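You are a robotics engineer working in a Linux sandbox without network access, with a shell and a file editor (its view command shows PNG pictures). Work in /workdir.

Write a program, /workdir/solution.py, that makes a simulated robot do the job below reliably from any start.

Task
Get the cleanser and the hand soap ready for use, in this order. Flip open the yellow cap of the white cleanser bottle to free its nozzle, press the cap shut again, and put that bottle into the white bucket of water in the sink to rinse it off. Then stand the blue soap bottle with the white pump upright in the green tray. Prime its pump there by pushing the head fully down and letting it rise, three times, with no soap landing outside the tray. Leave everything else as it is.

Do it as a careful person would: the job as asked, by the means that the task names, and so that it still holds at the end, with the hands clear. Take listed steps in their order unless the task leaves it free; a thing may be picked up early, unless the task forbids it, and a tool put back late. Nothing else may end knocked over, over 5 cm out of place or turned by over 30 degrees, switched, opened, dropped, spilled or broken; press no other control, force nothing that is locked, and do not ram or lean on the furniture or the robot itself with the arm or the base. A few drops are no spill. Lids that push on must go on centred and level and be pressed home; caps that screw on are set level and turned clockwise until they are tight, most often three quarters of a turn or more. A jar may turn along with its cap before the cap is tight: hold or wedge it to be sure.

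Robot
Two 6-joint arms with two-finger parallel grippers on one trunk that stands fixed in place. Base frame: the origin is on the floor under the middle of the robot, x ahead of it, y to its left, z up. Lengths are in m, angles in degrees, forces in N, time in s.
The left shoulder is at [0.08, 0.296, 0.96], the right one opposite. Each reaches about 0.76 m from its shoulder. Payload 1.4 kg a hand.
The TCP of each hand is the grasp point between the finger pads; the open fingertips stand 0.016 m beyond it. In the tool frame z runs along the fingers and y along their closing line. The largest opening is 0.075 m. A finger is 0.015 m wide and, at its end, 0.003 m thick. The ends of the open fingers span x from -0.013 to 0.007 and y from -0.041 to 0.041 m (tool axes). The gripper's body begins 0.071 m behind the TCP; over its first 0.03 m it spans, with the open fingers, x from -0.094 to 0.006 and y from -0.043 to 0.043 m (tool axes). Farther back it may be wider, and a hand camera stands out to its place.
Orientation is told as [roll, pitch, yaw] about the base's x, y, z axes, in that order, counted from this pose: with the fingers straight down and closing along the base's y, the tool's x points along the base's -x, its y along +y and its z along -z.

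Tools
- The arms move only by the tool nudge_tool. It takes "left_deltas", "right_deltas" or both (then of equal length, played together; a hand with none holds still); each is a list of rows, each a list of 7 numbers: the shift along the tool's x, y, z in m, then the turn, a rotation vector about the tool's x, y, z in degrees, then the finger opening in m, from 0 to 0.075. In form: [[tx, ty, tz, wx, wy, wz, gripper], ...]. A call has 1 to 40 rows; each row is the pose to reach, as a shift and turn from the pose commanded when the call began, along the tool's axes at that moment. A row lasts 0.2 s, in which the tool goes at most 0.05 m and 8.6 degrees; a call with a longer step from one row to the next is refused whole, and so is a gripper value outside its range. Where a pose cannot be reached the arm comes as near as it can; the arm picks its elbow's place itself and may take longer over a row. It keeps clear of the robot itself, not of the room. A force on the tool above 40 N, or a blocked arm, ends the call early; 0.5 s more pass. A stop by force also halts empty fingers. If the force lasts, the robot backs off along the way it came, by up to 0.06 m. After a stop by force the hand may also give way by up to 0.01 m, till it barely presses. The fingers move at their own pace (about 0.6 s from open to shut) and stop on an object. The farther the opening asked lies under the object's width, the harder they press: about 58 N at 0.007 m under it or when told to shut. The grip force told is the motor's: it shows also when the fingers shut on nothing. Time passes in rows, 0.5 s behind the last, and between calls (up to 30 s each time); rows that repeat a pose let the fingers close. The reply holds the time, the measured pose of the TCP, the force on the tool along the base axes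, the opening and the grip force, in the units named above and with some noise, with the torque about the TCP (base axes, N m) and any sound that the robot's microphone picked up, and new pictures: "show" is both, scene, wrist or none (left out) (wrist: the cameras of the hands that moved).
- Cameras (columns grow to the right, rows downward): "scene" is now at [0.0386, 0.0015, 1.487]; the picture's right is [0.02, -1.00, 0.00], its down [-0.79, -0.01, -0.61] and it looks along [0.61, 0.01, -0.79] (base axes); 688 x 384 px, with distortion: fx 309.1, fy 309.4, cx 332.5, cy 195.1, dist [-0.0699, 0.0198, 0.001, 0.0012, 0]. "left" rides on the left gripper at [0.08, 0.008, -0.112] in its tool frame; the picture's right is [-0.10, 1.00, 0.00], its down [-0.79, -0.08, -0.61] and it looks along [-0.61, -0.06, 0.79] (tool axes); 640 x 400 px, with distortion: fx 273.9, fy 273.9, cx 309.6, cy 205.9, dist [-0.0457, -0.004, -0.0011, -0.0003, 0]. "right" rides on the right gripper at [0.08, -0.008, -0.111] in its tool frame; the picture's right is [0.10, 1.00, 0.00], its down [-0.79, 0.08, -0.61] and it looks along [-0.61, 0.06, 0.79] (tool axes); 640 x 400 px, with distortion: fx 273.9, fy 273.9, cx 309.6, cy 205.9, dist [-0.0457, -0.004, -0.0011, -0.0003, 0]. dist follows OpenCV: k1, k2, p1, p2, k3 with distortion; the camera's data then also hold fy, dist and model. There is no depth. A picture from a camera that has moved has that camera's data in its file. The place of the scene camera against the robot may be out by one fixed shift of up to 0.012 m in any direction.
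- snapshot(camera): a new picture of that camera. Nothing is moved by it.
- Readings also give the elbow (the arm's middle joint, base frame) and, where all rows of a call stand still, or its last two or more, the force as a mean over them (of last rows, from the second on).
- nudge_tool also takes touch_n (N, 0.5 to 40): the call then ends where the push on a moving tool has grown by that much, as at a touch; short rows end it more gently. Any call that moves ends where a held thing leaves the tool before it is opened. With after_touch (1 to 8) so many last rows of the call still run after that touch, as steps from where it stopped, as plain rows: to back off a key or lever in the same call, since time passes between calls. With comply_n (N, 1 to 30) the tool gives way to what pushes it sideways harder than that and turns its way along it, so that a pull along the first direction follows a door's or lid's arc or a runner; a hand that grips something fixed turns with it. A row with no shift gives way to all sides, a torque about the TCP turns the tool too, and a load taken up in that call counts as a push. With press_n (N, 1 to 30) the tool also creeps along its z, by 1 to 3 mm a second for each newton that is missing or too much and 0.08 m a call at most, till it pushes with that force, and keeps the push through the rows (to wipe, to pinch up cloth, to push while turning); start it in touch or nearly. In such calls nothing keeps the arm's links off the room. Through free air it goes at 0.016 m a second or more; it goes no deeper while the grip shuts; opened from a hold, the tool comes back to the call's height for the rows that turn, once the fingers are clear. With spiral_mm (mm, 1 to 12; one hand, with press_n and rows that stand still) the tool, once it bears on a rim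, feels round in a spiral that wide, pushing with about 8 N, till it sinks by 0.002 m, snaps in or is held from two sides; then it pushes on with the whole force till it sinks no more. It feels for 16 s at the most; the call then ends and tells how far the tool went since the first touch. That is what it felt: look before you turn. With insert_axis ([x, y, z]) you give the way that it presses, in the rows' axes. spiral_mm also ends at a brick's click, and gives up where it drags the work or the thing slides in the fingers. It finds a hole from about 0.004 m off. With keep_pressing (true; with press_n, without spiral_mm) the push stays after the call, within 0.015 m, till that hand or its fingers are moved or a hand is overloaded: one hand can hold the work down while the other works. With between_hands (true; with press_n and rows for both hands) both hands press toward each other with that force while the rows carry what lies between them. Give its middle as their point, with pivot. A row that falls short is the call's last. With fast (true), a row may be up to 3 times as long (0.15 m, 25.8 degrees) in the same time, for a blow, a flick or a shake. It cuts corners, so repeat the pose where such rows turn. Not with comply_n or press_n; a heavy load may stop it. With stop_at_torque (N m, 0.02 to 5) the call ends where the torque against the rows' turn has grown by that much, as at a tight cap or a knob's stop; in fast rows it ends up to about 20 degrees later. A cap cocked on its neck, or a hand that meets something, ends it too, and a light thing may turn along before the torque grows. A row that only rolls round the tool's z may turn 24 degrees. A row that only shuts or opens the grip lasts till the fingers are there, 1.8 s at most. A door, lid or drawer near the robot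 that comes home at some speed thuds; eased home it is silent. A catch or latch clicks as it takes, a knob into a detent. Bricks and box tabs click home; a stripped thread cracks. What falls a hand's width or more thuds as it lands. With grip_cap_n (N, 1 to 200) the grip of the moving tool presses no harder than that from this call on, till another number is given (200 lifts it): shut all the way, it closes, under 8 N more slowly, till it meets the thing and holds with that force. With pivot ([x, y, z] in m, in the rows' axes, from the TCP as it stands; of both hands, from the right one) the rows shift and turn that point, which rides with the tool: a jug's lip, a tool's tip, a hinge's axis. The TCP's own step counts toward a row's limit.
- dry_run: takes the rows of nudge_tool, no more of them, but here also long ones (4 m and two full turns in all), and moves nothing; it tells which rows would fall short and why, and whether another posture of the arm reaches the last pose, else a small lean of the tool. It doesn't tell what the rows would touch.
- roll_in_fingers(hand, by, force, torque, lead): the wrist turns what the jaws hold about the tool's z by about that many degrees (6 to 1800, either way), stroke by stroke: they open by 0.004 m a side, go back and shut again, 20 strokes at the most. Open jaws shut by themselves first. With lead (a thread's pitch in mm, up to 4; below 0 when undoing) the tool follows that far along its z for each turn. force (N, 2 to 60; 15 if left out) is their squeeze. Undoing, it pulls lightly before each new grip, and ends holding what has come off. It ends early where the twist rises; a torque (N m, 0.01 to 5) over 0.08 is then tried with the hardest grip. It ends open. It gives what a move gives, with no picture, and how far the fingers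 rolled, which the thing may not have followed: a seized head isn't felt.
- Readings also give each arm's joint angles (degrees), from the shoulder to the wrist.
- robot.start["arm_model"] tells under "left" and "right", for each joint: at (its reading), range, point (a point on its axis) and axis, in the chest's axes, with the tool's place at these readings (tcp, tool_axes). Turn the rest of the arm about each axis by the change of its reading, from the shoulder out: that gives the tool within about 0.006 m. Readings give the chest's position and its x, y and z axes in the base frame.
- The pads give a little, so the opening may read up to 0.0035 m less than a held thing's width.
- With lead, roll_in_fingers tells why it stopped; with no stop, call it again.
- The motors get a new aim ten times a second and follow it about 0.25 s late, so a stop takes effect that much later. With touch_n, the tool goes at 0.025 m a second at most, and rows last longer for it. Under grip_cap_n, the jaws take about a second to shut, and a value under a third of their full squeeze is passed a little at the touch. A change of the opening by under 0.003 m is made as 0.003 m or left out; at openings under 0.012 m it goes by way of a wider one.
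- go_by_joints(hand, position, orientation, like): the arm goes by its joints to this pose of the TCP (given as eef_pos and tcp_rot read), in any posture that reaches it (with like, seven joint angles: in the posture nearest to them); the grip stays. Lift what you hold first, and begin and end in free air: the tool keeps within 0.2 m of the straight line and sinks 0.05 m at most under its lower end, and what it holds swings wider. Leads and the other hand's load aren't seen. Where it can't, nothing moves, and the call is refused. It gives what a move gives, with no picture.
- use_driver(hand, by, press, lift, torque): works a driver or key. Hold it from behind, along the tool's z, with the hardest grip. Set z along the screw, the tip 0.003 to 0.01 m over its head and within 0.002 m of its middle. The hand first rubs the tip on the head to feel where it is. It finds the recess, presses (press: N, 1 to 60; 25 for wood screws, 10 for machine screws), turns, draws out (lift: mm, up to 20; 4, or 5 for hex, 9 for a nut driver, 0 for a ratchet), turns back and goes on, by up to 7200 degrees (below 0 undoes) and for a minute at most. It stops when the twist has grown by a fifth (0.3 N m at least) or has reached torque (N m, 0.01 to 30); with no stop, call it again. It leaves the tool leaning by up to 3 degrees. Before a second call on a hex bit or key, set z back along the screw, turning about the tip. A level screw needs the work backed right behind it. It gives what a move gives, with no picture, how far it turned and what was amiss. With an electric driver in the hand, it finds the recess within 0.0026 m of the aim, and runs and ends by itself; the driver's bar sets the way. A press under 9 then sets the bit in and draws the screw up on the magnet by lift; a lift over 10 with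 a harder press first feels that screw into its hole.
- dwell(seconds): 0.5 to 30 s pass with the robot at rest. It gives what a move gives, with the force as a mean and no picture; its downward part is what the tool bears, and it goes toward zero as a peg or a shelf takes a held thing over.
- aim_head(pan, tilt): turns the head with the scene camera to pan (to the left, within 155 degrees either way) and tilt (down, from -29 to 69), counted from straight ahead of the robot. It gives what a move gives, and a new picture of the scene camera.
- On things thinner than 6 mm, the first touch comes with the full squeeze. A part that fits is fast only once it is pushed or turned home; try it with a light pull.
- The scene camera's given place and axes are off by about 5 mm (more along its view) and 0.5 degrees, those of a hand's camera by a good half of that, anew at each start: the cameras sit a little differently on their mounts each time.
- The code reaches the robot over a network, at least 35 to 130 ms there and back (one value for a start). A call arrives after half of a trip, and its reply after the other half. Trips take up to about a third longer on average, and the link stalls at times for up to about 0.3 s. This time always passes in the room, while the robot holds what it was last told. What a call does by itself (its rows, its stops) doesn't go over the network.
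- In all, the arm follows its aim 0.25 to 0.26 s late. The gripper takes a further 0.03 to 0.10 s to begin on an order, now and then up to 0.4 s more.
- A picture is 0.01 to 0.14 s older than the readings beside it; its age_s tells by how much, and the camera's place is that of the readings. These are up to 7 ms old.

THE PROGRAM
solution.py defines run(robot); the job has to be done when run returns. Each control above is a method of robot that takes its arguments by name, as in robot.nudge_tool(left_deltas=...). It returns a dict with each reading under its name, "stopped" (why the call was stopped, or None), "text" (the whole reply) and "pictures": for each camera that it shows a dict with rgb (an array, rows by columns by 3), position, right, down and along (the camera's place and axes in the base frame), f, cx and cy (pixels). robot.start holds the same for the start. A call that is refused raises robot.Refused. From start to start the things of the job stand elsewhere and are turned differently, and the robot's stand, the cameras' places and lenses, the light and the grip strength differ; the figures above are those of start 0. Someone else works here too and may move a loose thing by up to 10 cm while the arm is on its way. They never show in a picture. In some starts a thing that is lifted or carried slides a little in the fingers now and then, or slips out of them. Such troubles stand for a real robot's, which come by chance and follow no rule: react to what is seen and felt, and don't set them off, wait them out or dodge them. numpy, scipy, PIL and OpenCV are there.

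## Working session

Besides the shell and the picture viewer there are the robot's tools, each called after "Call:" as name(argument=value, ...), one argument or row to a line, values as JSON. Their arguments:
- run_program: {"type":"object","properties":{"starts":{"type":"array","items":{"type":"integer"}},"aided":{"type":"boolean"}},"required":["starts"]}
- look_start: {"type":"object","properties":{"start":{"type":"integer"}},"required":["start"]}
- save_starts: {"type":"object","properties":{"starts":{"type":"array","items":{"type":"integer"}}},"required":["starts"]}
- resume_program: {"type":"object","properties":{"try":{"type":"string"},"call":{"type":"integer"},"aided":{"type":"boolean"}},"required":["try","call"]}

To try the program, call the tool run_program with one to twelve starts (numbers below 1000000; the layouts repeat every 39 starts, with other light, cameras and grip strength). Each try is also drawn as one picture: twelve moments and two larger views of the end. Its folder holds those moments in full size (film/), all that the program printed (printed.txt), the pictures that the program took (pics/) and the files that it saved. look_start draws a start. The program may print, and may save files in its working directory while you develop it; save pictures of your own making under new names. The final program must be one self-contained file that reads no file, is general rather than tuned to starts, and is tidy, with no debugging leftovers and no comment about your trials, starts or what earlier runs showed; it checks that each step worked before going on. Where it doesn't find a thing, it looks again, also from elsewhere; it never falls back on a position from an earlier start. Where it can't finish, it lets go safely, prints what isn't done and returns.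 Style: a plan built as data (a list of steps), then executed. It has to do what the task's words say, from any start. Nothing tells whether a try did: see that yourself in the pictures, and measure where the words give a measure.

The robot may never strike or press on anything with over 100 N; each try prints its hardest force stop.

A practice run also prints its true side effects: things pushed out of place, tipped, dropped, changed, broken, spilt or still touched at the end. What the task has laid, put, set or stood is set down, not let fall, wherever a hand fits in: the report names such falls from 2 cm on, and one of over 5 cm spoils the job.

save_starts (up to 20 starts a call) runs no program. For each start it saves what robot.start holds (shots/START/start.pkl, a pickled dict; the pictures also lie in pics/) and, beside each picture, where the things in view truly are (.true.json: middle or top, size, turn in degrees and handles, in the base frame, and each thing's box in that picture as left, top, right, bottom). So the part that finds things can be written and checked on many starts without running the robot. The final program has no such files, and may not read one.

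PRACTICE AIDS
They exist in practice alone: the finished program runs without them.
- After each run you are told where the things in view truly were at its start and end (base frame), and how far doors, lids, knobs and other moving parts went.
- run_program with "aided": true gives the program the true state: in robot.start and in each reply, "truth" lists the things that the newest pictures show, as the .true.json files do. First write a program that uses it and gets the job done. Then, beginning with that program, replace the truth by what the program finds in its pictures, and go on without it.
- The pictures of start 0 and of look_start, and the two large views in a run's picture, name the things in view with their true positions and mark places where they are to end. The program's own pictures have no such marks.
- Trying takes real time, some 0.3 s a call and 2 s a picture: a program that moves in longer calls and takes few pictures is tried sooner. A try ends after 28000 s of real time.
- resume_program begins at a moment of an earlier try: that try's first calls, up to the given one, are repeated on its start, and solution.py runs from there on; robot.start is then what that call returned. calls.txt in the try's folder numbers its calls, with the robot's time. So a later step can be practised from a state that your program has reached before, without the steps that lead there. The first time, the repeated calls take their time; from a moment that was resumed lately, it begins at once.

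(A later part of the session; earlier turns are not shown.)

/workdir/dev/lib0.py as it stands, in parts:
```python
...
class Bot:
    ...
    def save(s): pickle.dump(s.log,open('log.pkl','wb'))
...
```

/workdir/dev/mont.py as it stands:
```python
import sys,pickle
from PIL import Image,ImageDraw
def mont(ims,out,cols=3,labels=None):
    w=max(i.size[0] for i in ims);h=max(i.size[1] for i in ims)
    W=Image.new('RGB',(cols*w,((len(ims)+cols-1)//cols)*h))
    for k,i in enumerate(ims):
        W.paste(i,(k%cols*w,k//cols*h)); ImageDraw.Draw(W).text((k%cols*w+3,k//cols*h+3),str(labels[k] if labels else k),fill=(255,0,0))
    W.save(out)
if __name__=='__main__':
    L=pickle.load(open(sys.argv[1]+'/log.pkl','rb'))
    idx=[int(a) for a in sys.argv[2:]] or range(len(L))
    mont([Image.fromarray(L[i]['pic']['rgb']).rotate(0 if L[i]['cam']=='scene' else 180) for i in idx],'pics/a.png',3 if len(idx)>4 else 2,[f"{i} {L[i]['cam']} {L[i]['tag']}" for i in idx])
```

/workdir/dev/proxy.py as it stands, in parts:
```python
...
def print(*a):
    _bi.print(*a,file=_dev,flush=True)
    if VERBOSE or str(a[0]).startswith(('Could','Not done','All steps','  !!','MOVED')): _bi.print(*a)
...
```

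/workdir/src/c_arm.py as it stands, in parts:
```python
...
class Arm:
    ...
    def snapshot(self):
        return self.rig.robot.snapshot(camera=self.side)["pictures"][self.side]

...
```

Call:
run_program(
  starts=[117,122,126,131,137,141,146,153],
)

```text
start 117: the program ran to its end; ended at 242 s after 185 calls; force stops 0; side effects: none; picture: runs/037_start117/film.png
truly, at the start (base frame, m): cream cleanser flip lid middle [0.622, -0.207, 1.038], turned to -0.0 degrees (shut 0.0, open 150.0); cream cleanser middle [0.622, -0.207, 0.931], turned -59.0 degrees; bucket middle [0.653, 0.079, 0.751], turned -84.0 degrees; hand soap bottle middle [0.724, -0.214, 0.894], turned -161.0 degrees; hand soap pump middle [0.727, -0.212, 0.976], slid to -0.0 (shut 0.0, open 0.009); peg tray middle [0.5, -0.365, 0.934], turned 0.0 degrees; bucket handle middle [0.667, -0.056, 0.886], turned to -0.0 degrees (shut 0.0, open 164.0); tall plastic cup middle [0.665, -0.132, 0.695], turned -90.0 degrees; soil level dial middle [0.581, -0.554, 1.024], turned to 76.0 degrees (shut 0.0, open 114.0)
truly, at the end (base frame, m): cream cleanser flip lid middle [0.619, 0.103, 0.836], turned to -0.0 degrees (shut 0.0, open 150.0); cream cleanser middle [0.619, 0.103, 0.729], turned 14.0 degrees; bucket middle [0.653, 0.079, 0.751], turned -84.0 degrees; hand soap bottle middle [0.487, -0.369, 0.984], turned 162.0 degrees; peg tray top [0.5, -0.365, 0.918], turned 0.0 degrees; hand soap pump middle [0.491, -0.369, 1.066], slid to -0.0 (shut 0.0, open 0.009); peg tray middle [0.5, -0.365, 0.934], turned 0.0 degrees; soil level dial middle [0.581, -0.554, 1.024], turned to 76.0 degrees (shut 0.0, open 114.0); wash temperature dial middle [0.581, -0.662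, 1.024], turned to 76.0 degrees (shut 0.0, open 114.0); washer lid middle [0.267, -0.811, 0.911], turned to -0.0 degrees (shut 0.0, open 103.0)
truly, parts that move: cream cleanser flip lid turns from 0 (shut) to 150 (open) degrees: -0 at the start, -0 to 143.2 on the way, -0 at the end; hand soap pump slides from 0 (shut) to 9 (open) mm: -0 at the start, -0 to 9 on the way, -0 at the end; bucket handle turns from 0 (shut) to 164 (open) degrees: -0 at the start, -0 to -0 on the way, -0 at the end; soil level dial turns from 0 (shut) to 114 (open) degrees: 76 at the start, 76 to 76 on the way, 76 at the end; outlet test button slides from 0 (shut) to 2 (open) mm: -0 at the start, -0 to -0 on the way, -0 at the end; outlet reset button slides from 0 (shut) to 2 (open) mm: -0 at the start, -0 to -0 on the way, -0 at the end; swivel spout turns from -35 (shut) to 60 (open) degrees: 35.5 at the start, 35.5 to 35.5 on the way, 35.5 at the end; wash temperature dial turns from 0 (shut) to 114 (open) degrees: 76 at the start, 76 to 76 on the way, 76 at the end
All steps are done.

start 122: the program ran to its end; ended at 224 s after 175 calls; force stops 0; side effects: none; picture: runs/037_start122/film.png
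truly, at the start (base frame, m): cream cleanser flip lid middle [0.501, -0.201, 1.038], turned to -0.0 degrees (shut 0.0, open 150.0); cream cleanser middle [0.501, -0.201, 0.931], turned -3.0 degrees; bucket middle [0.653, 0.079, 0.751], turned -84.0 degrees; hand soap bottle middle [0.661, -0.215, 0.894], turned 139.0 degrees; peg tray top [0.47, -0.361, 0.918], turned 178.0 degrees; hand soap pump middle [0.664, -0.216, 0.976], slid to -0.0 (shut 0.0, open 0.009); peg tray middle [0.47, -0.361, 0.934], turned 178.0 degrees; soil level dial middle [0.581, -0.554, 1.024], turned to 76.0 degrees (shut 0.0, open 114.0); washer lid middle [0.267, -0.811, 0.911], turned to -0.0 degrees (shut 0.0, open 103.0); wash temperature dial middle [0.581, -0.662, 1.024], turned to 76.0 degrees (shut 0.0, open 114.0); night light middle [0.664, 0.48, 1.216], turned 0.0 degrees; measuring cup middle [0.727, 0.412, 0.957], turned -63.0 degrees
truly, at the end (base frame, m): cream cleanser flip lid middle [0.608, 0.027, 0.836], turned to -0.0 degrees (shut 0.0, open 150.0); cream cleanser middle [0.608, 0.028, 0.729], turned 12.0 degrees; bucket middle [0.653, 0.079, 0.751], turned -84.0 degrees; hand soap bottle middle [0.452, -0.356, 0.984], turned 154.0 degrees; peg tray top [0.47, -0.361, 0.918], turned 178.0 degrees; hand soap pump middle [0.455, -0.356, 1.066], slid to -0.0 (shut 0.0, open 0.009); peg tray middle [0.47, -0.361, 0.934], turned 178.0 degrees; soil level dial middle [0.581, -0.554, 1.024], turned to 76.0 degrees (shut 0.0, open 114.0); wash temperature dial middle [0.581, -0.662, 1.024], turned to 76.0 degrees (shut 0.0, open 114.0); washer lid middle [0.267, -0.811, 0.911], turned to -0.0 degrees (shut 0.0, open 103.0)
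truly, parts that move: cream cleanser flip lid turns from 0 (shut) to 150 (open) degrees: -0 at the start, -0 to 142.9 on the way, -0 at the end; hand soap pump slides from 0 (shut) to 9 (open) mm: -0 at the start, -0 to 9 on the way, -0 at the end; soil level dial turns from 0 (shut) to 114 (open) degrees: 76 at the start, 76 to 76 on the way, 76 at the end; washer lid turns from 0 (shut) to 103 (open) degrees: -0 at the start, -0 to -0 on the way, -0 at the end; wash temperature dial turns from 0 (shut) to 114 (open) degrees: 76 at the start, 76 to 76 on the way, 76 at the end; washer cycle dial turns from 0 (shut) to 225 (open) degrees: 0 at the start, 0 to 0 on the way, 0 at the end; bucket handle turns from 0 (shut) to 164 (open) degrees: -0 at the start, -0 to -0 on the way, -0 at the end; swivel spout turns from -35 (shut) to 60 (open) degrees: 35.5 at the start, 35.5 to 35.5 on the way, 35.5 at the end
All steps are done.

start 126: the program ran to its end; ended at 210 s after 162 calls; force stops 0; side effects: none; picture: runs/037_start126/film.png
truly, at the start (base frame, m): cream cleanser flip lid middle [0.525, -0.254, 1.038], turned to -0.0 degrees (shut 0.0, open 150.0); cream cleanser middle [0.525, -0.254, 0.931], turned -14.0 degrees; bucket middle [0.653, 0.029, 0.751], turned -84.0 degrees; hand soap bottle middle [0.753, -0.259, 0.894], turned -79.0 degrees; hand soap pump middle [0.751, -0.256, 0.976], slid to -0.0 (shut 0.0, open 0.009); peg tray middle [0.462, -0.424, 0.934], turned 174.0 degrees; bucket handle middle [0.667, -0.106, 0.886], turned to -0.0 degrees (shut 0.0, open 164.0); tall plastic cup middle [0.665, -0.182, 0.695], turned -90.0 degrees; measuring cup middle [0.727, 0.362, 0.957], turned -63.0 degrees
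truly, at the end (base frame, m): cream cleanser flip lid middle [0.683, 0.054, 0.836], turned to -0.0 degrees (shut 0.0, open 150.0); cream cleanser middle [0.682, 0.054, 0.729], turned 57.0 degrees; bucket middle [0.653, 0.029, 0.751], turned -84.0 degrees; hand soap bottle middle [0.455, -0.438, 0.984], turned -43.0 degrees; peg tray top [0.462, -0.424, 0.918], turned 174.0 degrees; hand soap pump middle [0.452, -0.436, 1.066], slid to -0.0 (shut 0.0, open 0.009); peg tray middle [0.462, -0.424, 0.934], turned 174.0 degrees; soil level dial middle [0.581, -0.604, 1.024], turned to 76.0 degrees (shut 0.0, open 114.0); wash temperature dial middle [0.581, -0.712, 1.024], turned to 76.0 degrees (shut 0.0, open 114.0); washer lid middle [0.267, -0.861, 0.911], turned to -0.0 degrees (shut 0.0, open 103.0)
truly, parts that move: cream cleanser flip lid turns from 0 (shut) to 150 (open) degrees: -0 at the start, -0 to 143.7 on the way, -0 at the end; hand soap pump slides from 0 (shut) to 9 (open) mm: -0 at the start, -0 to 9 on the way, -0 at the end; bucket handle turns from 0 (shut) to 164 (open) degrees: -0 at the start, -0 to -0 on the way, -0 at the end; soil level dial turns from 0 (shut) to 114 (open) degrees: 76 at the start, 76 to 76 on the way, 76 at the end; wash temperature dial turns from 0 (shut) to 114 (open) degrees: 76 at the start, 76 to 76 on the way, 76 at the end; washer lid turns from 0 (shut) to 103 (open) degrees: -0 at the start, -0 to -0 on the way, -0 at the end; swivel spout turns from -35 (shut) to 60 (open) degrees: 35.5 at the start, 35.5 to 35.5 on the way, 35.5 at the end; castile soap pump slides from 0 (shut) to 9 (open) mm: -0 at the start, -0 to -0 on the way, -0 at the end
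All steps are done.

start 131: the program ran to its end; ended at 223 s after 170 calls; force stops 0; side effects: none; picture: runs/037_start131/film.png
truly, at the start (base frame, m): cream cleanser flip lid middle [0.561, -0.212, 1.038], turned to -0.0 degrees (shut 0.0, open 150.0); cream cleanser middle [0.561, -0.211, 0.931], turned 20.0 degrees; bucket middle [0.653, 0.079, 0.751], turned -84.0 degrees; hand soap bottle middle [0.761, -0.207, 0.894], turned 113.0 degrees; hand soap pump middle [0.763, -0.209, 0.976], slid to -0.0 (shut 0.0, open 0.009); peg tray middle [0.5, -0.365, 0.934], turned 0.0 degrees; bucket handle middle [0.667, -0.056, 0.886], turned to -0.0 degrees (shut 0.0, open 164.0); tall plastic cup middle [0.665, -0.132, 0.695], turned -90.0 degrees; soil level dial middle [0.581, -0.554, 1.024], turned to 76.0 degrees (shut 0.0, open 114.0)
truly, at the end (base frame, m): cream cleanser flip lid middle [0.665, 0.112, 0.836], turned to -0.0 degrees (shut 0.0, open 150.0); cream cleanser middle [0.664, 0.112, 0.729], turned 60.0 degrees; bucket middle [0.653, 0.079, 0.751], turned -84.0 degrees; hand soap bottle middle [0.479, -0.364, 0.984], turned 136.0 degrees; peg tray top [0.5, -0.365, 0.918], turned 0.0 degrees; hand soap pump middle [0.481, -0.366, 1.066], slid to -0.0 (shut 0.0, open 0.009); peg tray middle [0.5, -0.365, 0.934], turned 0.0 degrees; soil level dial middle [0.581, -0.554, 1.024], turned to 76.0 degrees (shut 0.0, open 114.0); wash temperature dial middle [0.581, -0.662, 1.024], turned to 76.0 degrees (shut 0.0, open 114.0); washer lid middle [0.267, -0.811, 0.911], turned to -0.0 degrees (shut 0.0, open 103.0)
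truly, parts that move: cream cleanser flip lid turns from 0 (shut) to 150 (open) degrees: -0 at the start, -0 to 147.2 on the way, -0 at the end; hand soap pump slides from 0 (shut) to 9 (open) mm: -0 at the start, -0 to 9 on the way, -0 at the end; bucket handle turns from 0 (shut) to 164 (open) degrees: -0 at the start, -0 to -0 on the way, -0 at the end; soil level dial turns from 0 (shut) to 114 (open) degrees: 76 at the start, 76 to 76 on the way, 76 at the end; outlet test button slides from 0 (shut) to 2 (open) mm: -0 at the start, -0 to -0 on the way, -0 at the end; outlet reset button slides from 0 (shut) to 2 (open) mm: -0 at the start, -0 to -0 on the way, -0 at the end; swivel spout turns from -35 (shut) to 60 (open) degrees: 35.5 at the start, 35.5 to 35.5 on the way, 35.5 at the end; wash temperature dial turns from 0 (shut) to 114 (open) degrees: 76 at the start, 76 to 76 on the way, 76 at the end
All steps are done.

start 137: the program ran to its end; ended at 224 s after 170 calls; force stops 0; side effects: none; picture: runs/037_start137/film.png
truly, at the start (base frame, m): cream cleanser flip lid middle [0.668, -0.201, 1.038], turned to -0.0 degrees (shut 0.0, open 150.0); cream cleanser middle [0.668, -0.201, 0.931], turned 9.0 degrees; bucket middle [0.703, 0.079, 0.751], turned -84.0 degrees; hand soap bottle middle [0.799, -0.209, 0.894], turned 138.0 degrees; peg tray top [0.572, -0.362, 0.918], turned 169.0 degrees; hand soap pump middle [0.802, -0.21, 0.976], slid to -0.0 (shut 0.0, open 0.009); peg tray middle [0.572, -0.362, 0.934], turned 169.0 degrees; soil level dial middle [0.631, -0.554, 1.024], turned to 76.0 degrees (shut 0.0, open 114.0)
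truly, at the end (base frame, m): cream cleanser flip lid middle [0.677, -0.018, 0.836], turned to -0.0 degrees (shut 0.0, open 150.0); cream cleanser middle [0.677, -0.018, 0.729], turned 38.0 degrees; bucket middle [0.704, 0.079, 0.751], turned -84.0 degrees; hand soap bottle middle [0.513, -0.355, 0.984], turned 146.0 degrees; hand soap pump middle [0.516, -0.356, 1.066], slid to -0.0 (shut 0.0, open 0.009); peg tray middle [0.572, -0.362, 0.934], turned 169.0 degrees; soil level dial middle [0.631, -0.554, 1.024], turned to 76.0 degrees (shut 0.0, open 114.0); washer lid middle [0.317, -0.811, 0.911], turned to -0.0 degrees (shut 0.0, open 103.0); wash temperature dial middle [0.631, -0.662, 1.024], turned to 76.0 degrees (shut 0.0, open 114.0)
truly, parts that move: cream cleanser flip lid turns from 0 (shut) to 150 (open) degrees: -0 at the start, -0 to 143.4 on the way, -0 at the end; hand soap pump slides from 0 (shut) to 9 (open) mm: -0 at the start, -0 to 9 on the way, -0 at the end; soil level dial turns from 0 (shut) to 114 (open) degrees: 76 at the start, 76 to 76 on the way, 76 at the end; outlet test button slides from 0 (shut) to 2 (open) mm: -0 at the start, -0 to -0 on the way, -0 at the end; outlet reset button slides from 0 (shut) to 2 (open) mm: -0 at the start, -0 to -0 on the way, -0 at the end; wash temperature dial turns from 0 (shut) to 114 (open) degrees: 76 at the start, 76 to 76 on the way, 76 at the end; bucket handle turns from 0 (shut) to 164 (open) degrees: -0 at the start, -0 to -0 on the way, -0 at the end; washer lid turns from 0 (shut) to 103 (open) degrees: -0 at the start, -0 to -0 on the way, -0 at the end
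All steps are done.

start 141: the program ran to its end; ended at 252 s after 191 calls; force stops 0; side effects: none; picture: runs/037_start141/film.png
truly, at the start (base frame, m): cream cleanser flip lid middle [0.591, -0.205, 1.038], turned to -0.0 degrees (shut 0.0, open 150.0); cream cleanser middle [0.591, -0.205, 0.931], turned -93.0 degrees; bucket middle [0.603, 0.079, 0.751], turned -84.0 degrees; hand soap bottle middle [0.697, -0.204, 0.894], turned 143.0 degrees; peg tray top [0.557, -0.378, 0.918], turned 179.0 degrees; hand soap pump middle [0.7, -0.205, 0.976], slid to -0.0 (shut 0.0, open 0.009); soil level dial middle [0.531, -0.554, 1.024], turned to 76.0 degrees (shut 0.0, open 114.0); peg tray middle [0.557, -0.378, 0.934], turned 179.0 degrees; wash temperature dial middle [0.531, -0.662, 1.024], turned to 76.0 degrees (shut 0.0, open 114.0); washer lid middle [0.217, -0.811, 0.911], turned to -0.0 degrees (shut 0.0, open 103.0); outlet reset button middle [0.613, 0.493, 1.177], slid to -0.0 (shut 0.0, open 0.002); measuring cup middle [0.677, 0.412, 0.957], turned -63.0 degrees; night light middle [0.614, 0.48, 1.216], turned 0.0 degrees
truly, at the end (base frame, m): cream cleanser flip lid middle [0.621, 0.102, 0.836], turned to -0.0 degrees (shut 0.0, open 150.0); cream cleanser middle [0.621, 0.102, 0.729], turned -118.0 degrees; bucket middle [0.603, 0.079, 0.751], turned -84.0 degrees; hand soap bottle middle [0.515, -0.377, 0.984], turned 142.0 degrees; hand soap pump middle [0.519, -0.378, 1.066], slid to -0.0 (shut 0.0, open 0.009); soil level dial middle [0.531, -0.554, 1.024], turned to 76.0 degrees (shut 0.0, open 114.0); wash temperature dial middle [0.531, -0.662, 1.024], turned to 76.0 degrees (shut 0.0, open 114.0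); peg tray middle [0.557, -0.378, 0.934], turned 179.0 degrees; washer lid middle [0.217, -0.811, 0.911], turned to -0.0 degrees (shut 0.0, open 103.0); washer cycle dial middle [0.527, -0.815, 1.015], turned to 0.0 degrees (shut 0.0, open 225.0); outlet test button middle [0.613, 0.493, 1.168], slid to -0.0 (shut 0.0, open 0.002); outlet reset button middle [0.613, 0.493, 1.177], slid to -0.0 (shut 0.0, open 0.002); night light middle [0.614, 0.48, 1.216], turned 0.0 degrees
truly, parts that move: cream cleanser flip lid turns from 0 (shut) to 150 (open) degrees: -0 at the start, -0 to 143.3 on the way, -0 at the end; hand soap pump slides from 0 (shut) to 9 (open) mm: -0 at the start, -0 to 9 on the way, -0 at the end; soil level dial turns from 0 (shut) to 114 (open) degrees: 76 at the start, 76 to 76 on the way, 76 at the end; wash temperature dial turns from 0 (shut) to 114 (open) degrees: 76 at the start, 76 to 76 on the way, 76 at the end; washer lid turns from 0 (shut) to 103 (open) degrees: -0 at the start, -0 to -0 on the way, -0 at the end; outlet reset button slides from 0 (shut) to 2 (open) mm: -0 at the start, -0 to -0 on the way, -0 at the end; washer cycle dial turns from 0 (shut) to 225 (open) degrees: 0 at the start, 0 to 0 on the way, 0 at the end; swivel spout turns from -35 (shut) to 60 (open) degrees: 35.5 at the start, 35.5 to 35.5 on the way, 35.5 at the end
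All steps are done.

start 146: the program ran to its end; ended at 245 s after 195 calls; force stops 0; side effects: none; picture: runs/037_start146/film.png
truly, at the start (base frame, m): cream cleanser flip lid middle [0.54, -0.263, 1.038], turned to -0.0 degrees (shut 0.0, open 150.0); cream cleanser middle [0.54, -0.263, 0.931], turned 173.0 degrees; bucket middle [0.653, 0.029, 0.751], turned -84.0 degrees; hand soap bottle middle [0.657, -0.272, 0.894], turned -87.0 degrees; hand soap pump middle [0.656, -0.269, 0.976], slid to -0.0 (shut 0.0, open 0.009); peg tray middle [0.588, -0.417, 0.934], turned 4.0 degrees; bucket handle middle [0.667, -0.106, 0.886], turned to -0.0 degrees (shut 0.0, open 164.0); tall plastic cup middle [0.665, -0.182, 0.695], turned -90.0 degrees
truly, at the end (base frame, m): cream cleanser flip lid middle [0.694, 0.043, 0.836], turned to -0.0 degrees (shut 0.0, open 150.0); cream cleanser middle [0.695, 0.043, 0.729], turned -137.0 degrees; bucket middle [0.653, 0.029, 0.751], turned -84.0 degrees; hand soap bottle middle [0.557, -0.415, 0.984], turned -39.0 degrees; hand soap pump middle [0.554, -0.414, 1.066], slid to -0.0 (shut 0.0, open 0.009); soil level dial middle [0.581, -0.604, 1.024], turned to 76.0 degrees (shut 0.0, open 114.0); peg tray middle [0.588, -0.417, 0.934], turned 4.0 degrees; wash temperature dial middle [0.581, -0.712, 1.024], turned to 76.0 degrees (shut 0.0, open 114.0); washer lid middle [0.267, -0.861, 0.911], turned to -0.0 degrees (shut 0.0, open 103.0)
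truly, parts that move: cream cleanser flip lid turns from 0 (shut) to 150 (open) degrees: -0 at the start, -0 to 149 on the way, -0 at the end; hand soap pump slides from 0 (shut) to 9 (open) mm: -0 at the start, -0 to 9 on the way, -0 at the end; bucket handle turns from 0 (shut) to 164 (open) degrees: -0 at the start, -0 to -0 on the way, -0 at the end; outlet test button slides from 0 (shut) to 2 (open) mm: -0 at the start, -0 to -0 on the way, -0 at the end; soil level dial turns from 0 (shut) to 114 (open) degrees: 76 at the start, 76 to 76 on the way, 76 at the end; wash temperature dial turns from 0 (shut) to 114 (open) degrees: 76 at the start, 76 to 76 on the way, 76 at the end; washer lid turns from 0 (shut) to 103 (open) degrees: -0 at the start, -0 to -0 on the way, -0 at the end; swivel spout turns from -35 (shut) to 60 (open) degrees: 35.5 at the start, 35.5 to 35.5 on the way, 35.5 at the end
Could not make pump stroke 3 of 3: the pump's head did not go fully down
All steps are done.

start 153: the program ran to its end; ended at 245 s after 194 calls; force stops 0; side effects: none; picture: runs/037_start153/film.png
truly, at the start (base frame, m): cream cleanser flip lid middle [0.607, -0.207, 1.038], turned to -0.0 degrees (shut 0.0, open 150.0); cream cleanser middle [0.607, -0.207, 0.931], turned 64.0 degrees; bucket middle [0.653, 0.079, 0.751], turned -84.0 degrees; hand soap bottle middle [0.752, -0.208, 0.894], turned -2.0 degrees; peg tray top [0.484, -0.363, 0.918], turned -13.0 degrees; hand soap pump middle [0.749, -0.209, 0.976], slid to -0.0 (shut 0.0, open 0.009); peg tray middle [0.484, -0.363, 0.934], turned -13.0 degrees; soil level dial middle [0.581, -0.554, 1.024], turned to 76.0 degrees (shut 0.0, open 114.0); washer lid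 middle [0.267, -0.811, 0.911], turned to -0.0 degrees (shut 0.0, open 103.0); wash temperature dial middle [0.581, -0.662, 1.024], turned to 76.0 degrees (shut 0.0, open 114.0); outlet test button middle [0.663, 0.493, 1.168], slid to -0.0 (shut 0.0, open 0.002); night light middle [0.664, 0.48, 1.216], turned 0.0 degrees; measuring cup middle [0.727, 0.412, 0.957], turned -63.0 degrees
truly, at the end (base frame, m): cream cleanser flip lid middle [0.603, 0.021, 0.836], turned to -0.0 degrees (shut 0.0, open 150.0); cream cleanser middle [0.603, 0.022, 0.729], turned 13.0 degrees; bucket middle [0.653, 0.079, 0.751], turned -84.0 degrees; hand soap bottle middle [0.488, -0.362, 0.984], turned -25.0 degrees; peg tray top [0.484, -0.363, 0.918], turned -13.0 degrees; hand soap pump middle [0.485, -0.362, 1.066], slid to -0.0 (shut 0.0, open 0.009); peg tray middle [0.484, -0.363, 0.934], turned -13.0 degrees; soil level dial middle [0.581, -0.554, 1.024], turned to 76.0 degrees (shut 0.0, open 114.0); wash temperature dial middle [0.581, -0.662, 1.024], turned to 76.0 degrees (shut 0.0, open 114.0); washer lid middle [0.267, -0.811, 0.911], turned to -0.0 degrees (shut 0.0, open 103.0)
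truly, parts that move: cream cleanser flip lid turns from 0 (shut) to 150 (open) degrees: -0 at the start, -0 to 142.6 on the way, -0 at the end; hand soap pump slides from 0 (shut) to 9 (open) mm: -0 at the start, -0 to 9 on the way, -0 at the end; soil level dial turns from 0 (shut) to 114 (open) degrees: 76 at the start, 76 to 76 on the way, 76 at the end; washer lid turns from 0 (shut) to 103 (open) degrees: -0 at the start, -0 to -0 on the way, -0 at the end; wash temperature dial turns from 0 (shut) to 114 (open) degrees: 76 at the start, 76 to 76 on the way, 76 at the end; outlet test button slides from 0 (shut) to 2 (open) mm: -0 at the start, -0 to -0 on the way, -0 at the end; washer cycle dial turns from 0 (shut) to 225 (open) degrees: 0 at the start, 0 to 0 on the way, 0 at the end; bucket handle turns from 0 (shut) to 164 (open) degrees: -0 at the start, -0 to -0 on the way, -0 at the end
All steps are done.
```

View /workdir/runs/037_start146/film.png

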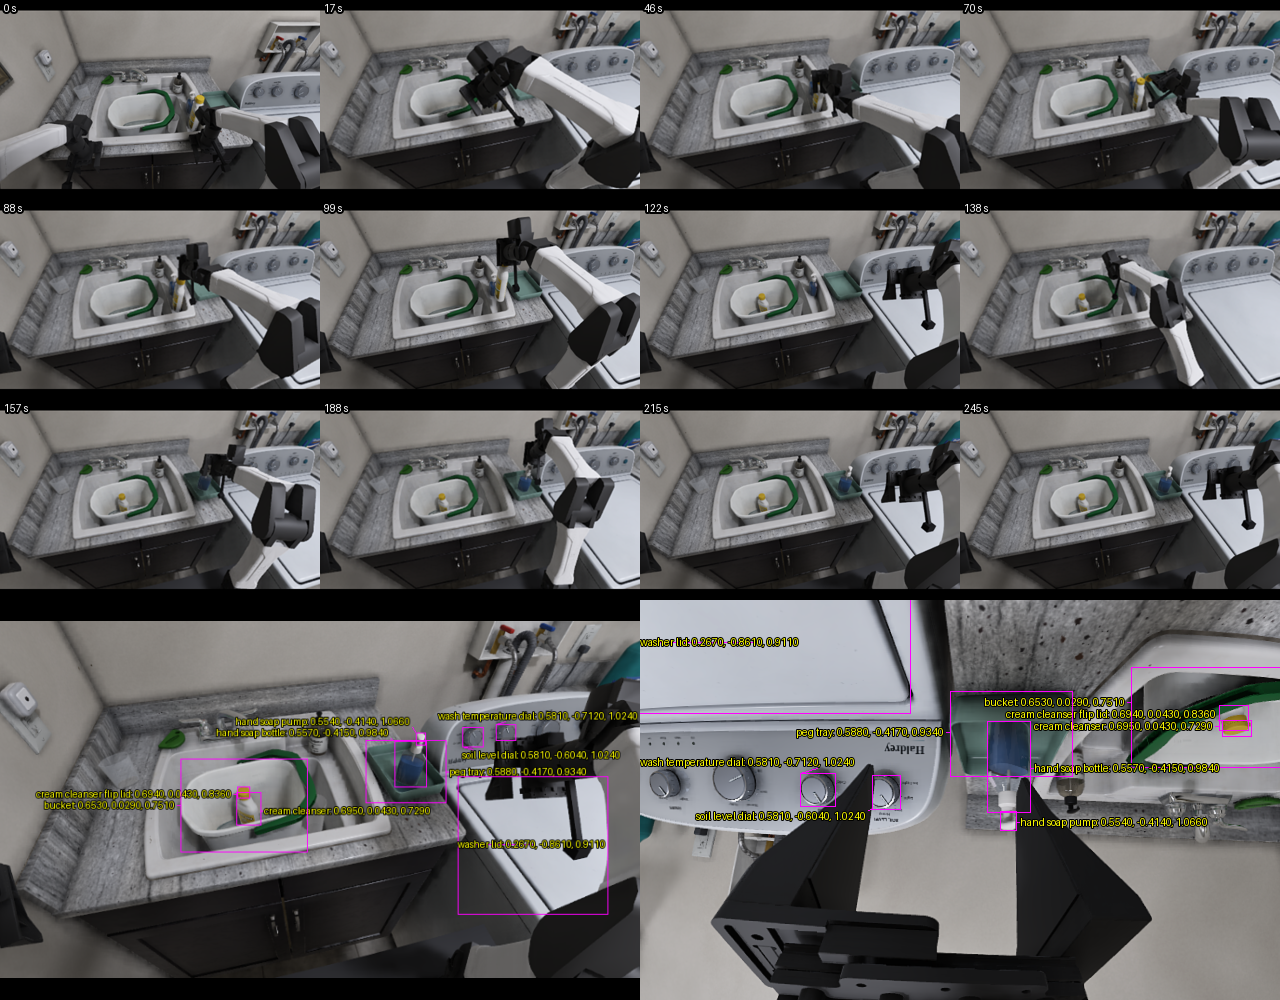

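```bash
cd /workdir; ls runs/037_start146 runs/037_start146/pics | head -150; tail -62 runs/037_start146/calls.txt | cut -c1-260
```

```text
runs/037_start146:
calls.txt
film
film.png
pics
printed.txt
solution.py

runs/037_start146/pics:
000_left.json
000_left.png
000_right.json
000_right.png
000_scene.json
000_scene.png
004_scene.json
004_scene.png
006_right.json
006_right.png
007_right.json
007_right.png
010_right.json
010_right.png
011_right.json
011_right.png
013_right.json
013_right.png
014_right.json
014_right.png
016_right.json
016_right.png
018_right.json
018_right.png
020_right.json
020_right.png
021_right.json
021_right.png
024_right.json
024_right.png
025_right.json
025_right.png
027_right.json
027_right.png
028_right.json
028_right.png
031_right.json
031_right.png
032_right.json
032_right.png
034_right.json
034_right.png
035_right.json
035_right.png
038_right.json
038_right.png
039_right.json
039_right.png
042_right.json
042_right.png
043_right.json
043_right.png
045_right.json
045_right.png
046_right.json
046_right.png
053_right.json
053_right.png
054_right.json
054_right.png
055_right.json
055_right.png
056_right.json
056_right.png
059_right.json
059_right.png
060_right.json
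060_right.png
065_right.json
065_right.png
066_right.json
066_right.png
067_right.json
067_right.png
068_right.json
068_right.png
073_right.json
073_right.png
074_right.json
074_right.png
080_right.json
080_right.png
081_right.json
081_right.png
085_right.json
085_right.png
086_right.json
086_right.png
087_scene.json
087_scene.png
092_scene.json
092_scene.png
101_scene.json
101_scene.png
102_scene.json
102_scene.png
103_scene.json
103_scene.png
105_right.json
105_right.png
106_right.json
106_right.png
109_right.json
109_right.png
110_right.json
110_right.png
112_right.json
112_right.png
113_right.json
113_right.png
115_right.json
115_right.png
116_right.json
116_right.png
125_scene.json
125_scene.png
126_right.json
126_right.png
127_right.json
127_right.png
134_right.json
134_right.png
135_right.json
135_right.png
137_right.json
137_right.png
138_right.json
138_right.png
141_right.json
141_right.png
142_right.json
142_right.png
145_right.json
145_right.png
146_right.json
146_right.png
153_right.json
153_right.png
154_right.json
154_right.png
157_right.json
134 181.1 s nudge_tool
135 182.2 s nudge_tool
136 182.3 s snapshot
137 182.3 s snapshot
138 183.2 s snapshot
139 183.2 s snapshot
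140 184.1 s nudge_tool
141 185.0 s nudge_tool
142 186.0 s nudge_tool
143 186.9 s nudge_tool
144 187.9 s nudge_tool
145 189.1 s nudge_tool
146 192.8 s nudge_tool
147 192.8 s snapshot
148 192.9 s snapshot
149 195.3 s nudge_tool
150 196.5 s nudge_tool
151 196.5 s snapshot
152 196.6 s snapshot
153 197.2 s snapshot
154 197.3 s snapshot
155 198.1 s nudge_tool
156 199.3 s nudge_tool
157 202.8 s nudge_tool
158 202.9 s snapshot
159 202.9 s snapshot
160 205.5 s nudge_tool
161 206.7 s nudge_tool
162 207.4 s nudge_tool
163 208.6 s nudge_tool
164 209.5 s nudge_tool
165 212.1 s nudge_tool
166 212.8 s go_by_joints
167 213.9 s aim_head
168 215.1 s aim_head
169 217.9 s nudge_tool
170 217.9 s snapshot
171 218.0 s snapshot
172 221.4 s nudge_tool
173 221.4 s snapshot
174 221.5 s snapshot
175 223.7 s nudge_tool
176 223.7 s snapshot
177 223.8 s snapshot
178 225.3 s nudge_tool
179 226.6 s nudge_tool
180 226.7 s snapshot
181 226.7 s snapshot
182 228.2 s nudge_tool
183 229.1 s nudge_tool
184 230.1 s nudge_tool
185 231.0 s nudge_tool
186 232.0 s nudge_tool
187 233.1 s nudge_tool
188 237.1 s nudge_tool
189 237.1 s snapshot
190 237.2 s snapshot
191 239.8 s nudge_tool
192 241.2 s nudge_tool
193 241.2 s snapshot
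194 241.3 s snapshot
195 245.1 s nudge_tool
```

```bash
cd /workdir && cat > solution.py <<'EOF'
def run(robot):
    for k in range(2):
        r=robot.snapshot(camera='right')
        print([(t['name'],t.get('now'),t.get('tilt')) for t in r['truth'] if 'soap' in t['name']])
    print({k:v for k,v in robot.start.items() if k.startswith('right_')})
EOF
ls runs/037_start146/pics/*.png | tail -42 | xargs -n1 basename | tr '\n' ' '; cat dev/t10.py
```

```text
113_right.png 115_right.png 116_right.png 125_scene.png 126_right.png 127_right.png 134_right.png 135_right.png 137_right.png 138_right.png 141_right.png 142_right.png 145_right.png 146_right.png 153_right.png 154_right.png 157_right.png 158_right.png 159_right.png 160_right.png 169_right.png 170_right.png 173_right.png 174_right.png 175_right.png 176_right.png 181_right.png 182_right.png 191_scene.png 192_scene.png 194_right.png 195_right.png 197_right.png 198_right.png 200_right.png 201_right.png 205_right.png 206_right.png 214_right.png 215_right.png 219_right.png 220_right.png import sys; sys.path.insert(0,'/workdir/dev')
from all import *
L=LOG(sys.argv[1]); ns=list(map(int,sys.argv[2:]))
idx=[i for i,l in enumerate(L) if l['n'] in ns]
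V,D=views_of(sys.argv[1],idx); ims=[]
for v in V:
    im=Image.fromarray(np.clip(255*(v.rgb/255)**.7,0,255).astype(np.uint8))
    if v.l['cam']=='scene':
        u,w=v.project(np.array(v.l['state']['right_eef_pos']))
        im=im.crop((int(u-80),int(w-45),int(u+80),int(w+55))).resize((640,400),Image.BICUBIC)
    else: im=im.rotate(180)
    ims.append(im)
mont(ims,'/workdir/pics/a.png',2,[v.l['tag'] for v in V])
```

Call:
resume_program(
  try="037_start146",
  call=157,
  aided=true,
)

```text
start 146: the program ran to its end; ended at 203 s after 2 calls; force stops 0; side effects: hand soap pump is still touched; picture: runs/038_start146/film.png
truly, at the start (base frame, m): cream cleanser flip lid middle [0.54, -0.263, 1.038], turned to -0.0 degrees (shut 0.0, open 150.0); cream cleanser middle [0.54, -0.263, 0.931], turned 173.0 degrees; bucket middle [0.653, 0.029, 0.751], turned -84.0 degrees; hand soap bottle middle [0.657, -0.272, 0.894], turned -87.0 degrees; hand soap pump middle [0.656, -0.269, 0.976], slid to -0.0 (shut 0.0, open 0.009); peg tray middle [0.588, -0.417, 0.934], turned 4.0 degrees; bucket handle middle [0.667, -0.106, 0.886], turned to -0.0 degrees (shut 0.0, open 164.0); tall plastic cup middle [0.665, -0.182, 0.695], turned -90.0 degrees
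truly, at the end (base frame, m): cream cleanser flip lid middle [0.694, 0.043, 0.836], turned to -0.0 degrees (shut 0.0, open 150.0); cream cleanser middle [0.695, 0.043, 0.729], turned -137.0 degrees; bucket middle [0.653, 0.029, 0.751], turned -84.0 degrees; hand soap bottle middle [0.563, -0.417, 0.984], turned -39.0 degrees; peg tray top [0.588, -0.417, 0.918], turned 4.0 degrees; hand soap pump middle [0.56, -0.415, 1.056], slid to 0.009 (shut 0.0, open 0.009); peg tray middle [0.588, -0.417, 0.934], turned 4.0 degrees; soil level dial middle [0.581, -0.604, 1.024], turned to 76.0 degrees (shut 0.0, open 114.0); wash temperature dial middle [0.581, -0.712, 1.024], turned to 76.0 degrees (shut 0.0, open 114.0); castile soap pump middle [0.846, -0.233, 0.98], slid to -0.0 (shut 0.0, open 0.009); bucket handle middle [0.667, -0.106, 0.886], turned to -0.0 degrees (shut 0.0, open 164.0); castile soap bottle middle [0.851, -0.234, 0.897], turned -90.0 degrees; tall plastic cup middle [0.665, -0.182, 0.695], turned -90.0 degrees; washer cycle dial middle [0.577, -0.865, 1.015], turned to 0.0 degrees (shut 0.0, open 225.0)
truly, parts that move: cream cleanser flip lid turns from 0 (shut) to 150 (open) degrees: -0 at the start, -0 to 149 on the way, -0 at the end; hand soap pump slides from 0 (shut) to 9 (open) mm: -0 at the start, -0 to 9 on the way, 9 at the end; bucket handle turns from 0 (shut) to 164 (open) degrees: -0 at the start, -0 to -0 on the way, -0 at the end; outlet test button slides from 0 (shut) to 2 (open) mm: -0 at the start, -0 to -0 on the way, -0 at the end; soil level dial turns from 0 (shut) to 114 (open) degrees: 76 at the start, 76 to 76 on the way, 76 at the end; wash temperature dial turns from 0 (shut) to 114 (open) degrees: 76 at the start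, 76 to 76 on the way, 76 at the end; washer lid turns from 0 (shut) to 103 (open) degrees: -0 at the start, -0 to -0 on the way, -0 at the end; swivel spout turns from -35 (shut) to 60 (open) degrees: 35.5 at the start, 35.5 to 35.5 on the way, 35.5 at the end
[('hand soap bottle', None, 0), ('hand soap pump', 0.009, None), ('castile soap pump', -0.0, None), ('castile soap bottle', None, 0)]
[('hand soap bottle', None, 0), ('hand soap pump', 0.009, None), ('castile soap pump', -0.0, None), ('castile soap bottle', None, 0)]
{'right_eef_pos': [0.5636, -0.4211, 1.0674], 'right_tcp_rot': [-0.1, -47.0, -21.9], 'right_wrist_force': [-4.1, 0.7, 10.7], 'right_torque': [0.05, 0.25, -0.04], 'right_grip_width': 0.0206, 'right_grasp_force': 55.8, 'right_joint angles': [-11.7, 24.5, 0.0, 64.6, 44.3, 97.5, 7.0], 'right_elbow': [0.187, -0.3262, 1.1998]}
```

```bash
cd /workdir && cat dev/all.py; cat runs/037_start146/pics/182_right.json | head -c 700; python3 - <<'EOF'
from PIL import Image
ims=[Image.open(f'/workdir/runs/037_start146/pics/{n}_right.png').rotate(180) for n in (158,170,182,176)]
W=Image.new('RGB',(1280,960))
for i,im in enumerate(ims): W.paste(im.crop((230,150,430,300)).resize((640,480),Image.BICUBIC),(i%2*640,i//2*480))
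W.save('/workdir/pics/a.png')
EOF
```

```text
import glob as _g,pickle,sys,time
exec(''.join(open(f).read() for f in sorted(_g.glob('/workdir/src/*.py'))))
from mont import mont,Image
np.set_printoptions(precision=3,suppress=True,linewidth=200)
def rd(s):
    return pose(s['right_eef_pos'],Rotation.from_euler('xyz',s['right_tcp_rot'],degrees=True).as_matrix()@FINGERS_DOWN)
def tr(l,name):
    r={}
    for t in l['truth'] or []:
        if t['name']==name: r.update(t)
    return r
def LOG(p): return pickle.load(open(sorted(_g.glob(f'/workdir/runs/{p}'))[-1]+'/log.pkl','rb'))
def calib(L,idx):
    V=[]
    for i in idx:
        v=View(L[i]['pic']); T=rd(L[i]['state']); v.joints=joints_for('right',T); v.m=inverse(T)@v.frame; v.hidden=v.shadow(*(apply(T,b) for b in finger_bodies(L[i]['state']['right_grip_width']))); V.append(v)
    off,m,F=fit_hand('right',V,V[0].m)
    for v,f in zip(V,F): v.frame=f
    return V,off,m
def plane(v,o,eu,ev,n,m):
    U,W=np.meshgrid(np.arange(n),np.arange(m)); P=np.array(o)+U[...,None]*np.array(eu)+W[...,None]*np.array(ev)
    uv=v.project(P).astype(np.float32); return np.clip(cv2.remap(v.rgb,uv[...,0],uv[...,1],cv2.INTER_CUBIC),0,255).astype(np.uint8)
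def capcrop(v,top,edge,K=None,ang=0,S=400,half=.035):
    u,w=v.project(top-[0,0,.008]); r=half*v.focal/np.linalg.norm(top-v.place); k=S/2/r
    im=cv2.warpAffine(np.clip(v.rgb,0,255).astype(np.uint8),np.array([[k,0,-(u-r)*k],[0,k,-(w-r)*k]]),(S,S),flags=cv2.INTER_CUBIC); f=lambda P:((v.project(P)-[u-r,w-r])*k).round().astype(np.int32)
    if edge is not None:
        for p in f(apply(v.frame,np.c_[edge,np.ones(len(edge))])): cv2.circle(im,tuple(map(int,p)),1,(255,0,0),-1)
    if K is not None:
        for P in(apply(K,CAP_BASE),apply(lid_swing(K,ang)@K,LID),apply(lid_swing(K,ang)@K,TAB)): cv2.polylines(im,[cv2.convexHull(f(P))],True,(0,0,255))
    return Image.fromarray(im).rotate(180)
def views_of(run,idx):
    d=sorted(_g.glob(f'/workdir/runs/{run}'))[-1]
    L=pickle.load(open(d+'/log.pkl','rb')); off,mount,told,D,sh=pickle.load(open(d+'/cal.pkl','rb'))
    V=[]
    for i in idx:
        v=View(L[i]['pic'])
        if L[i]['cam']=='scene': v.frame=shifted(v.frame,sh)
        else:
            v.joints=joints_for('right',v.frame@inverse(told)); T=chain('right',v.joints+off)[0]; v.frame=T@mount; v.tool=T
            v.hidden=v.shadow(*(apply(T,b) for b in finger_bodies(L[i]['state']['right_grip_width'])))
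        v.l=L[i]; V.append(v)
    return V,D

def soapcrop(v,P,bodies,S=380,half=.06,down=.045):
    u,w=v.project(apply(P,[0,0,-down])); r=half*v.focal/np.linalg.norm(P[:3,3]-v.place); k=S/2/r
    im=cv2.warpAffine(np.clip(255*(v.rgb/255)**.8,0,255).astype(np.uint8),np.array([[k,0,-(u-r)*k],[0,k,-(w-r)*k]]),(S,S),flags=cv2.INTER_CUBIC)
    for z in silhouette(v,P,bodies)[0]: cv2.circle(im,(int(round((z.real-u+r)*k)),int(round((z.imag-w+r)*k))),0,(255,0,0),-1)
    return Image.fromarray(im).rotate(180)

class PX: match=[]
{"position": [0.4343, -0.3776, 1.0848], "right": [0.3088, 0.9484, -0.0715], "down": [0.1123, 0.0382, 0.993], "along": [0.9445, -0.3146, -0.0947], "f": 273.9, "cx": 309.6, "cy": 205.9, "fy": 273.9, "dist": [-0.0457, -0.004, -0.0011, -0.0003, 0], "model": "radial", "age_s": 0.02}
```

View /workdir/pics/a.png

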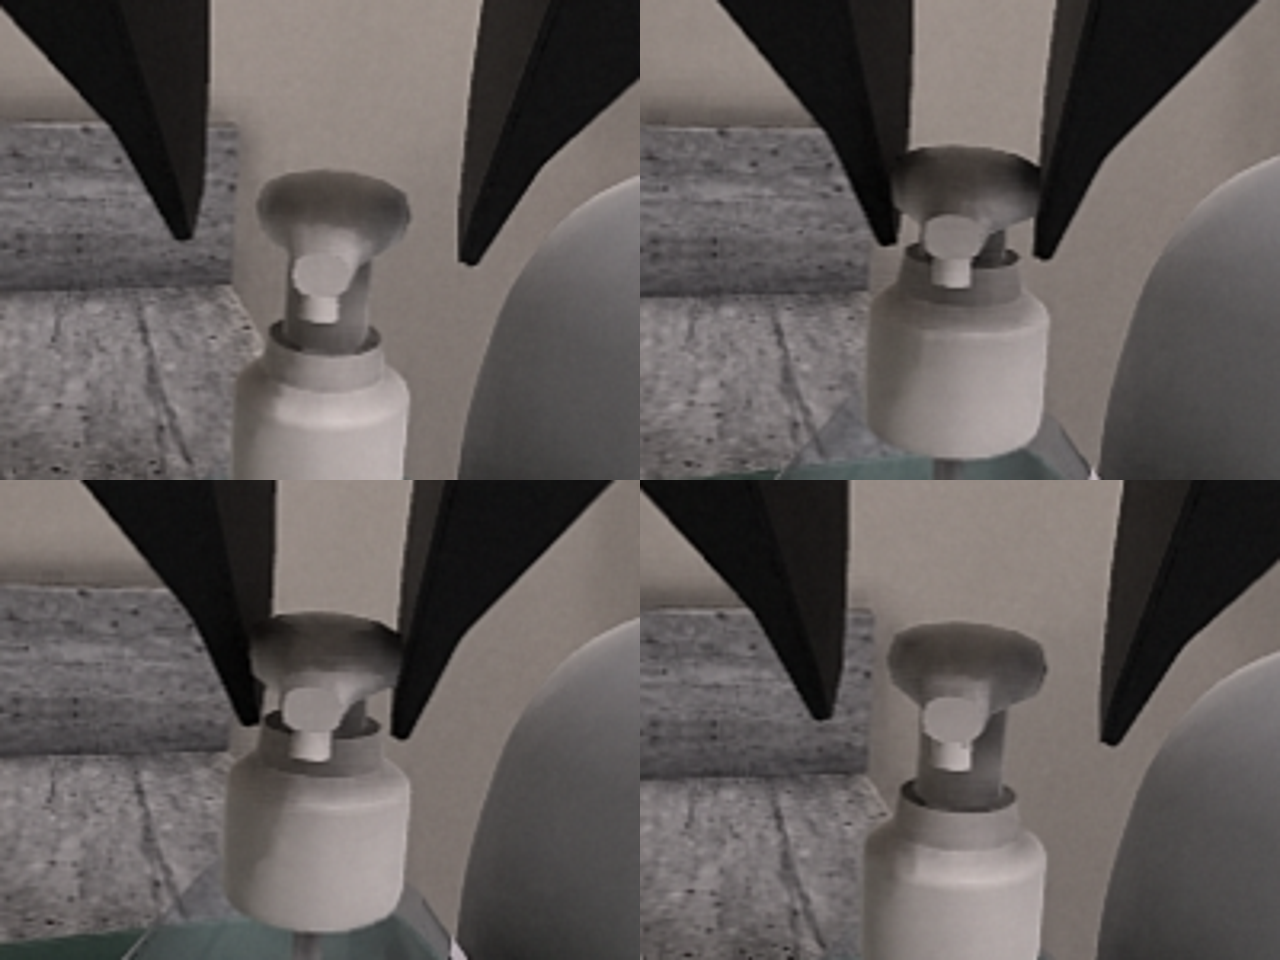

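```bash
cd /workdir && grep -h "  P " runs/03[0-6]_*/dev.txt | awk '{for(i=1;i<=NF;i++) if($i=="seen") print $(i+1), $(i+3)}' | awk '{printf "%.4f %s\n",$1,$2}' | sort | uniq -c; grep -h "risen" runs/03[0-6]_*/dev.txt | awk '{printf "%.4f\n",$4}' | sort | uniq -c; grep -h "  P \|risen\|sighted" runs/036_start98/dev.txt; nproc; df -h /workdir | tail -1
```

```text
      1 0.0070 0.009
      1 0.0075 0.009
      4 0.0080 0.009
     10 0.0085 0.009
     28 0.0090 0.009
      1 0.0095 0.0089
     23 0.0095 0.009
     34 0.0100 0.009
     50 0.0000
     17 0.0005
     24 0.0010
      6 0.0015
      3 0.0020
      2 0.0025
  S 103 sighted err [2.3 3.  2.9] nozzle 7 [0.799, -0.209, 0.894] 0 [0.47, 0.6]
  S 130 sighted err [-1.1  1.5  3. ] nozzle 1 [0.525, -0.36, 0.984] 0 [0.59, 0.54]
  P 139 [-16.  49.] seen 0.0095 true 0.009 0 [-0.5 -0.1 -5.3] [ -3.2  -0.6 -19.4] w 0.0211 0.0211 noz 0 lag 0.092 [0.55]
  S 143 risen 0.0005 err [0.9 0.5 3. ] nozzle 1 [0.523, -0.359, 0.984] 0 [0.7]
  S 145 sighted err [ 0.4 -0.5  2.6] nozzle 1 [0.523, -0.359, 0.984] 0 [0.68, 0.89]
  P 154 [-16.  49.] seen 0.0095 true 0.009 0 [ 0.6 -0.7 -5.5] [ -1.8  -1.4 -19.5] w 0.0211 0.0211 noz 0 lag 0.095 [0.57]
  S 158 risen 0.0005 err [ 0.4 -0.5  2.6] nozzle 1 [0.523, -0.359, 0.984] 0 [0.65]
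  S 160 sighted err [ 0.2 -1.2  2.7] nozzle 1 [0.523, -0.359, 0.984] 0 [0.62, 0.88]
  P 166 [-16.  49.] seen 0.009000000000000001 true 0.009 0 [ 0.3 -0.4 -7.1] [ -2.3  -0.8 -20.6] w 0.0211 0.0211 noz 0 lag 0.093 [0.56]
  S 170 risen 0.0 err [ 3.2 -1.2  2.7] nozzle 1 [0.52, -0.359, 0.984] 0 [0.64]
2
/dev/vda        252G  8.6G   73G  11% /
```

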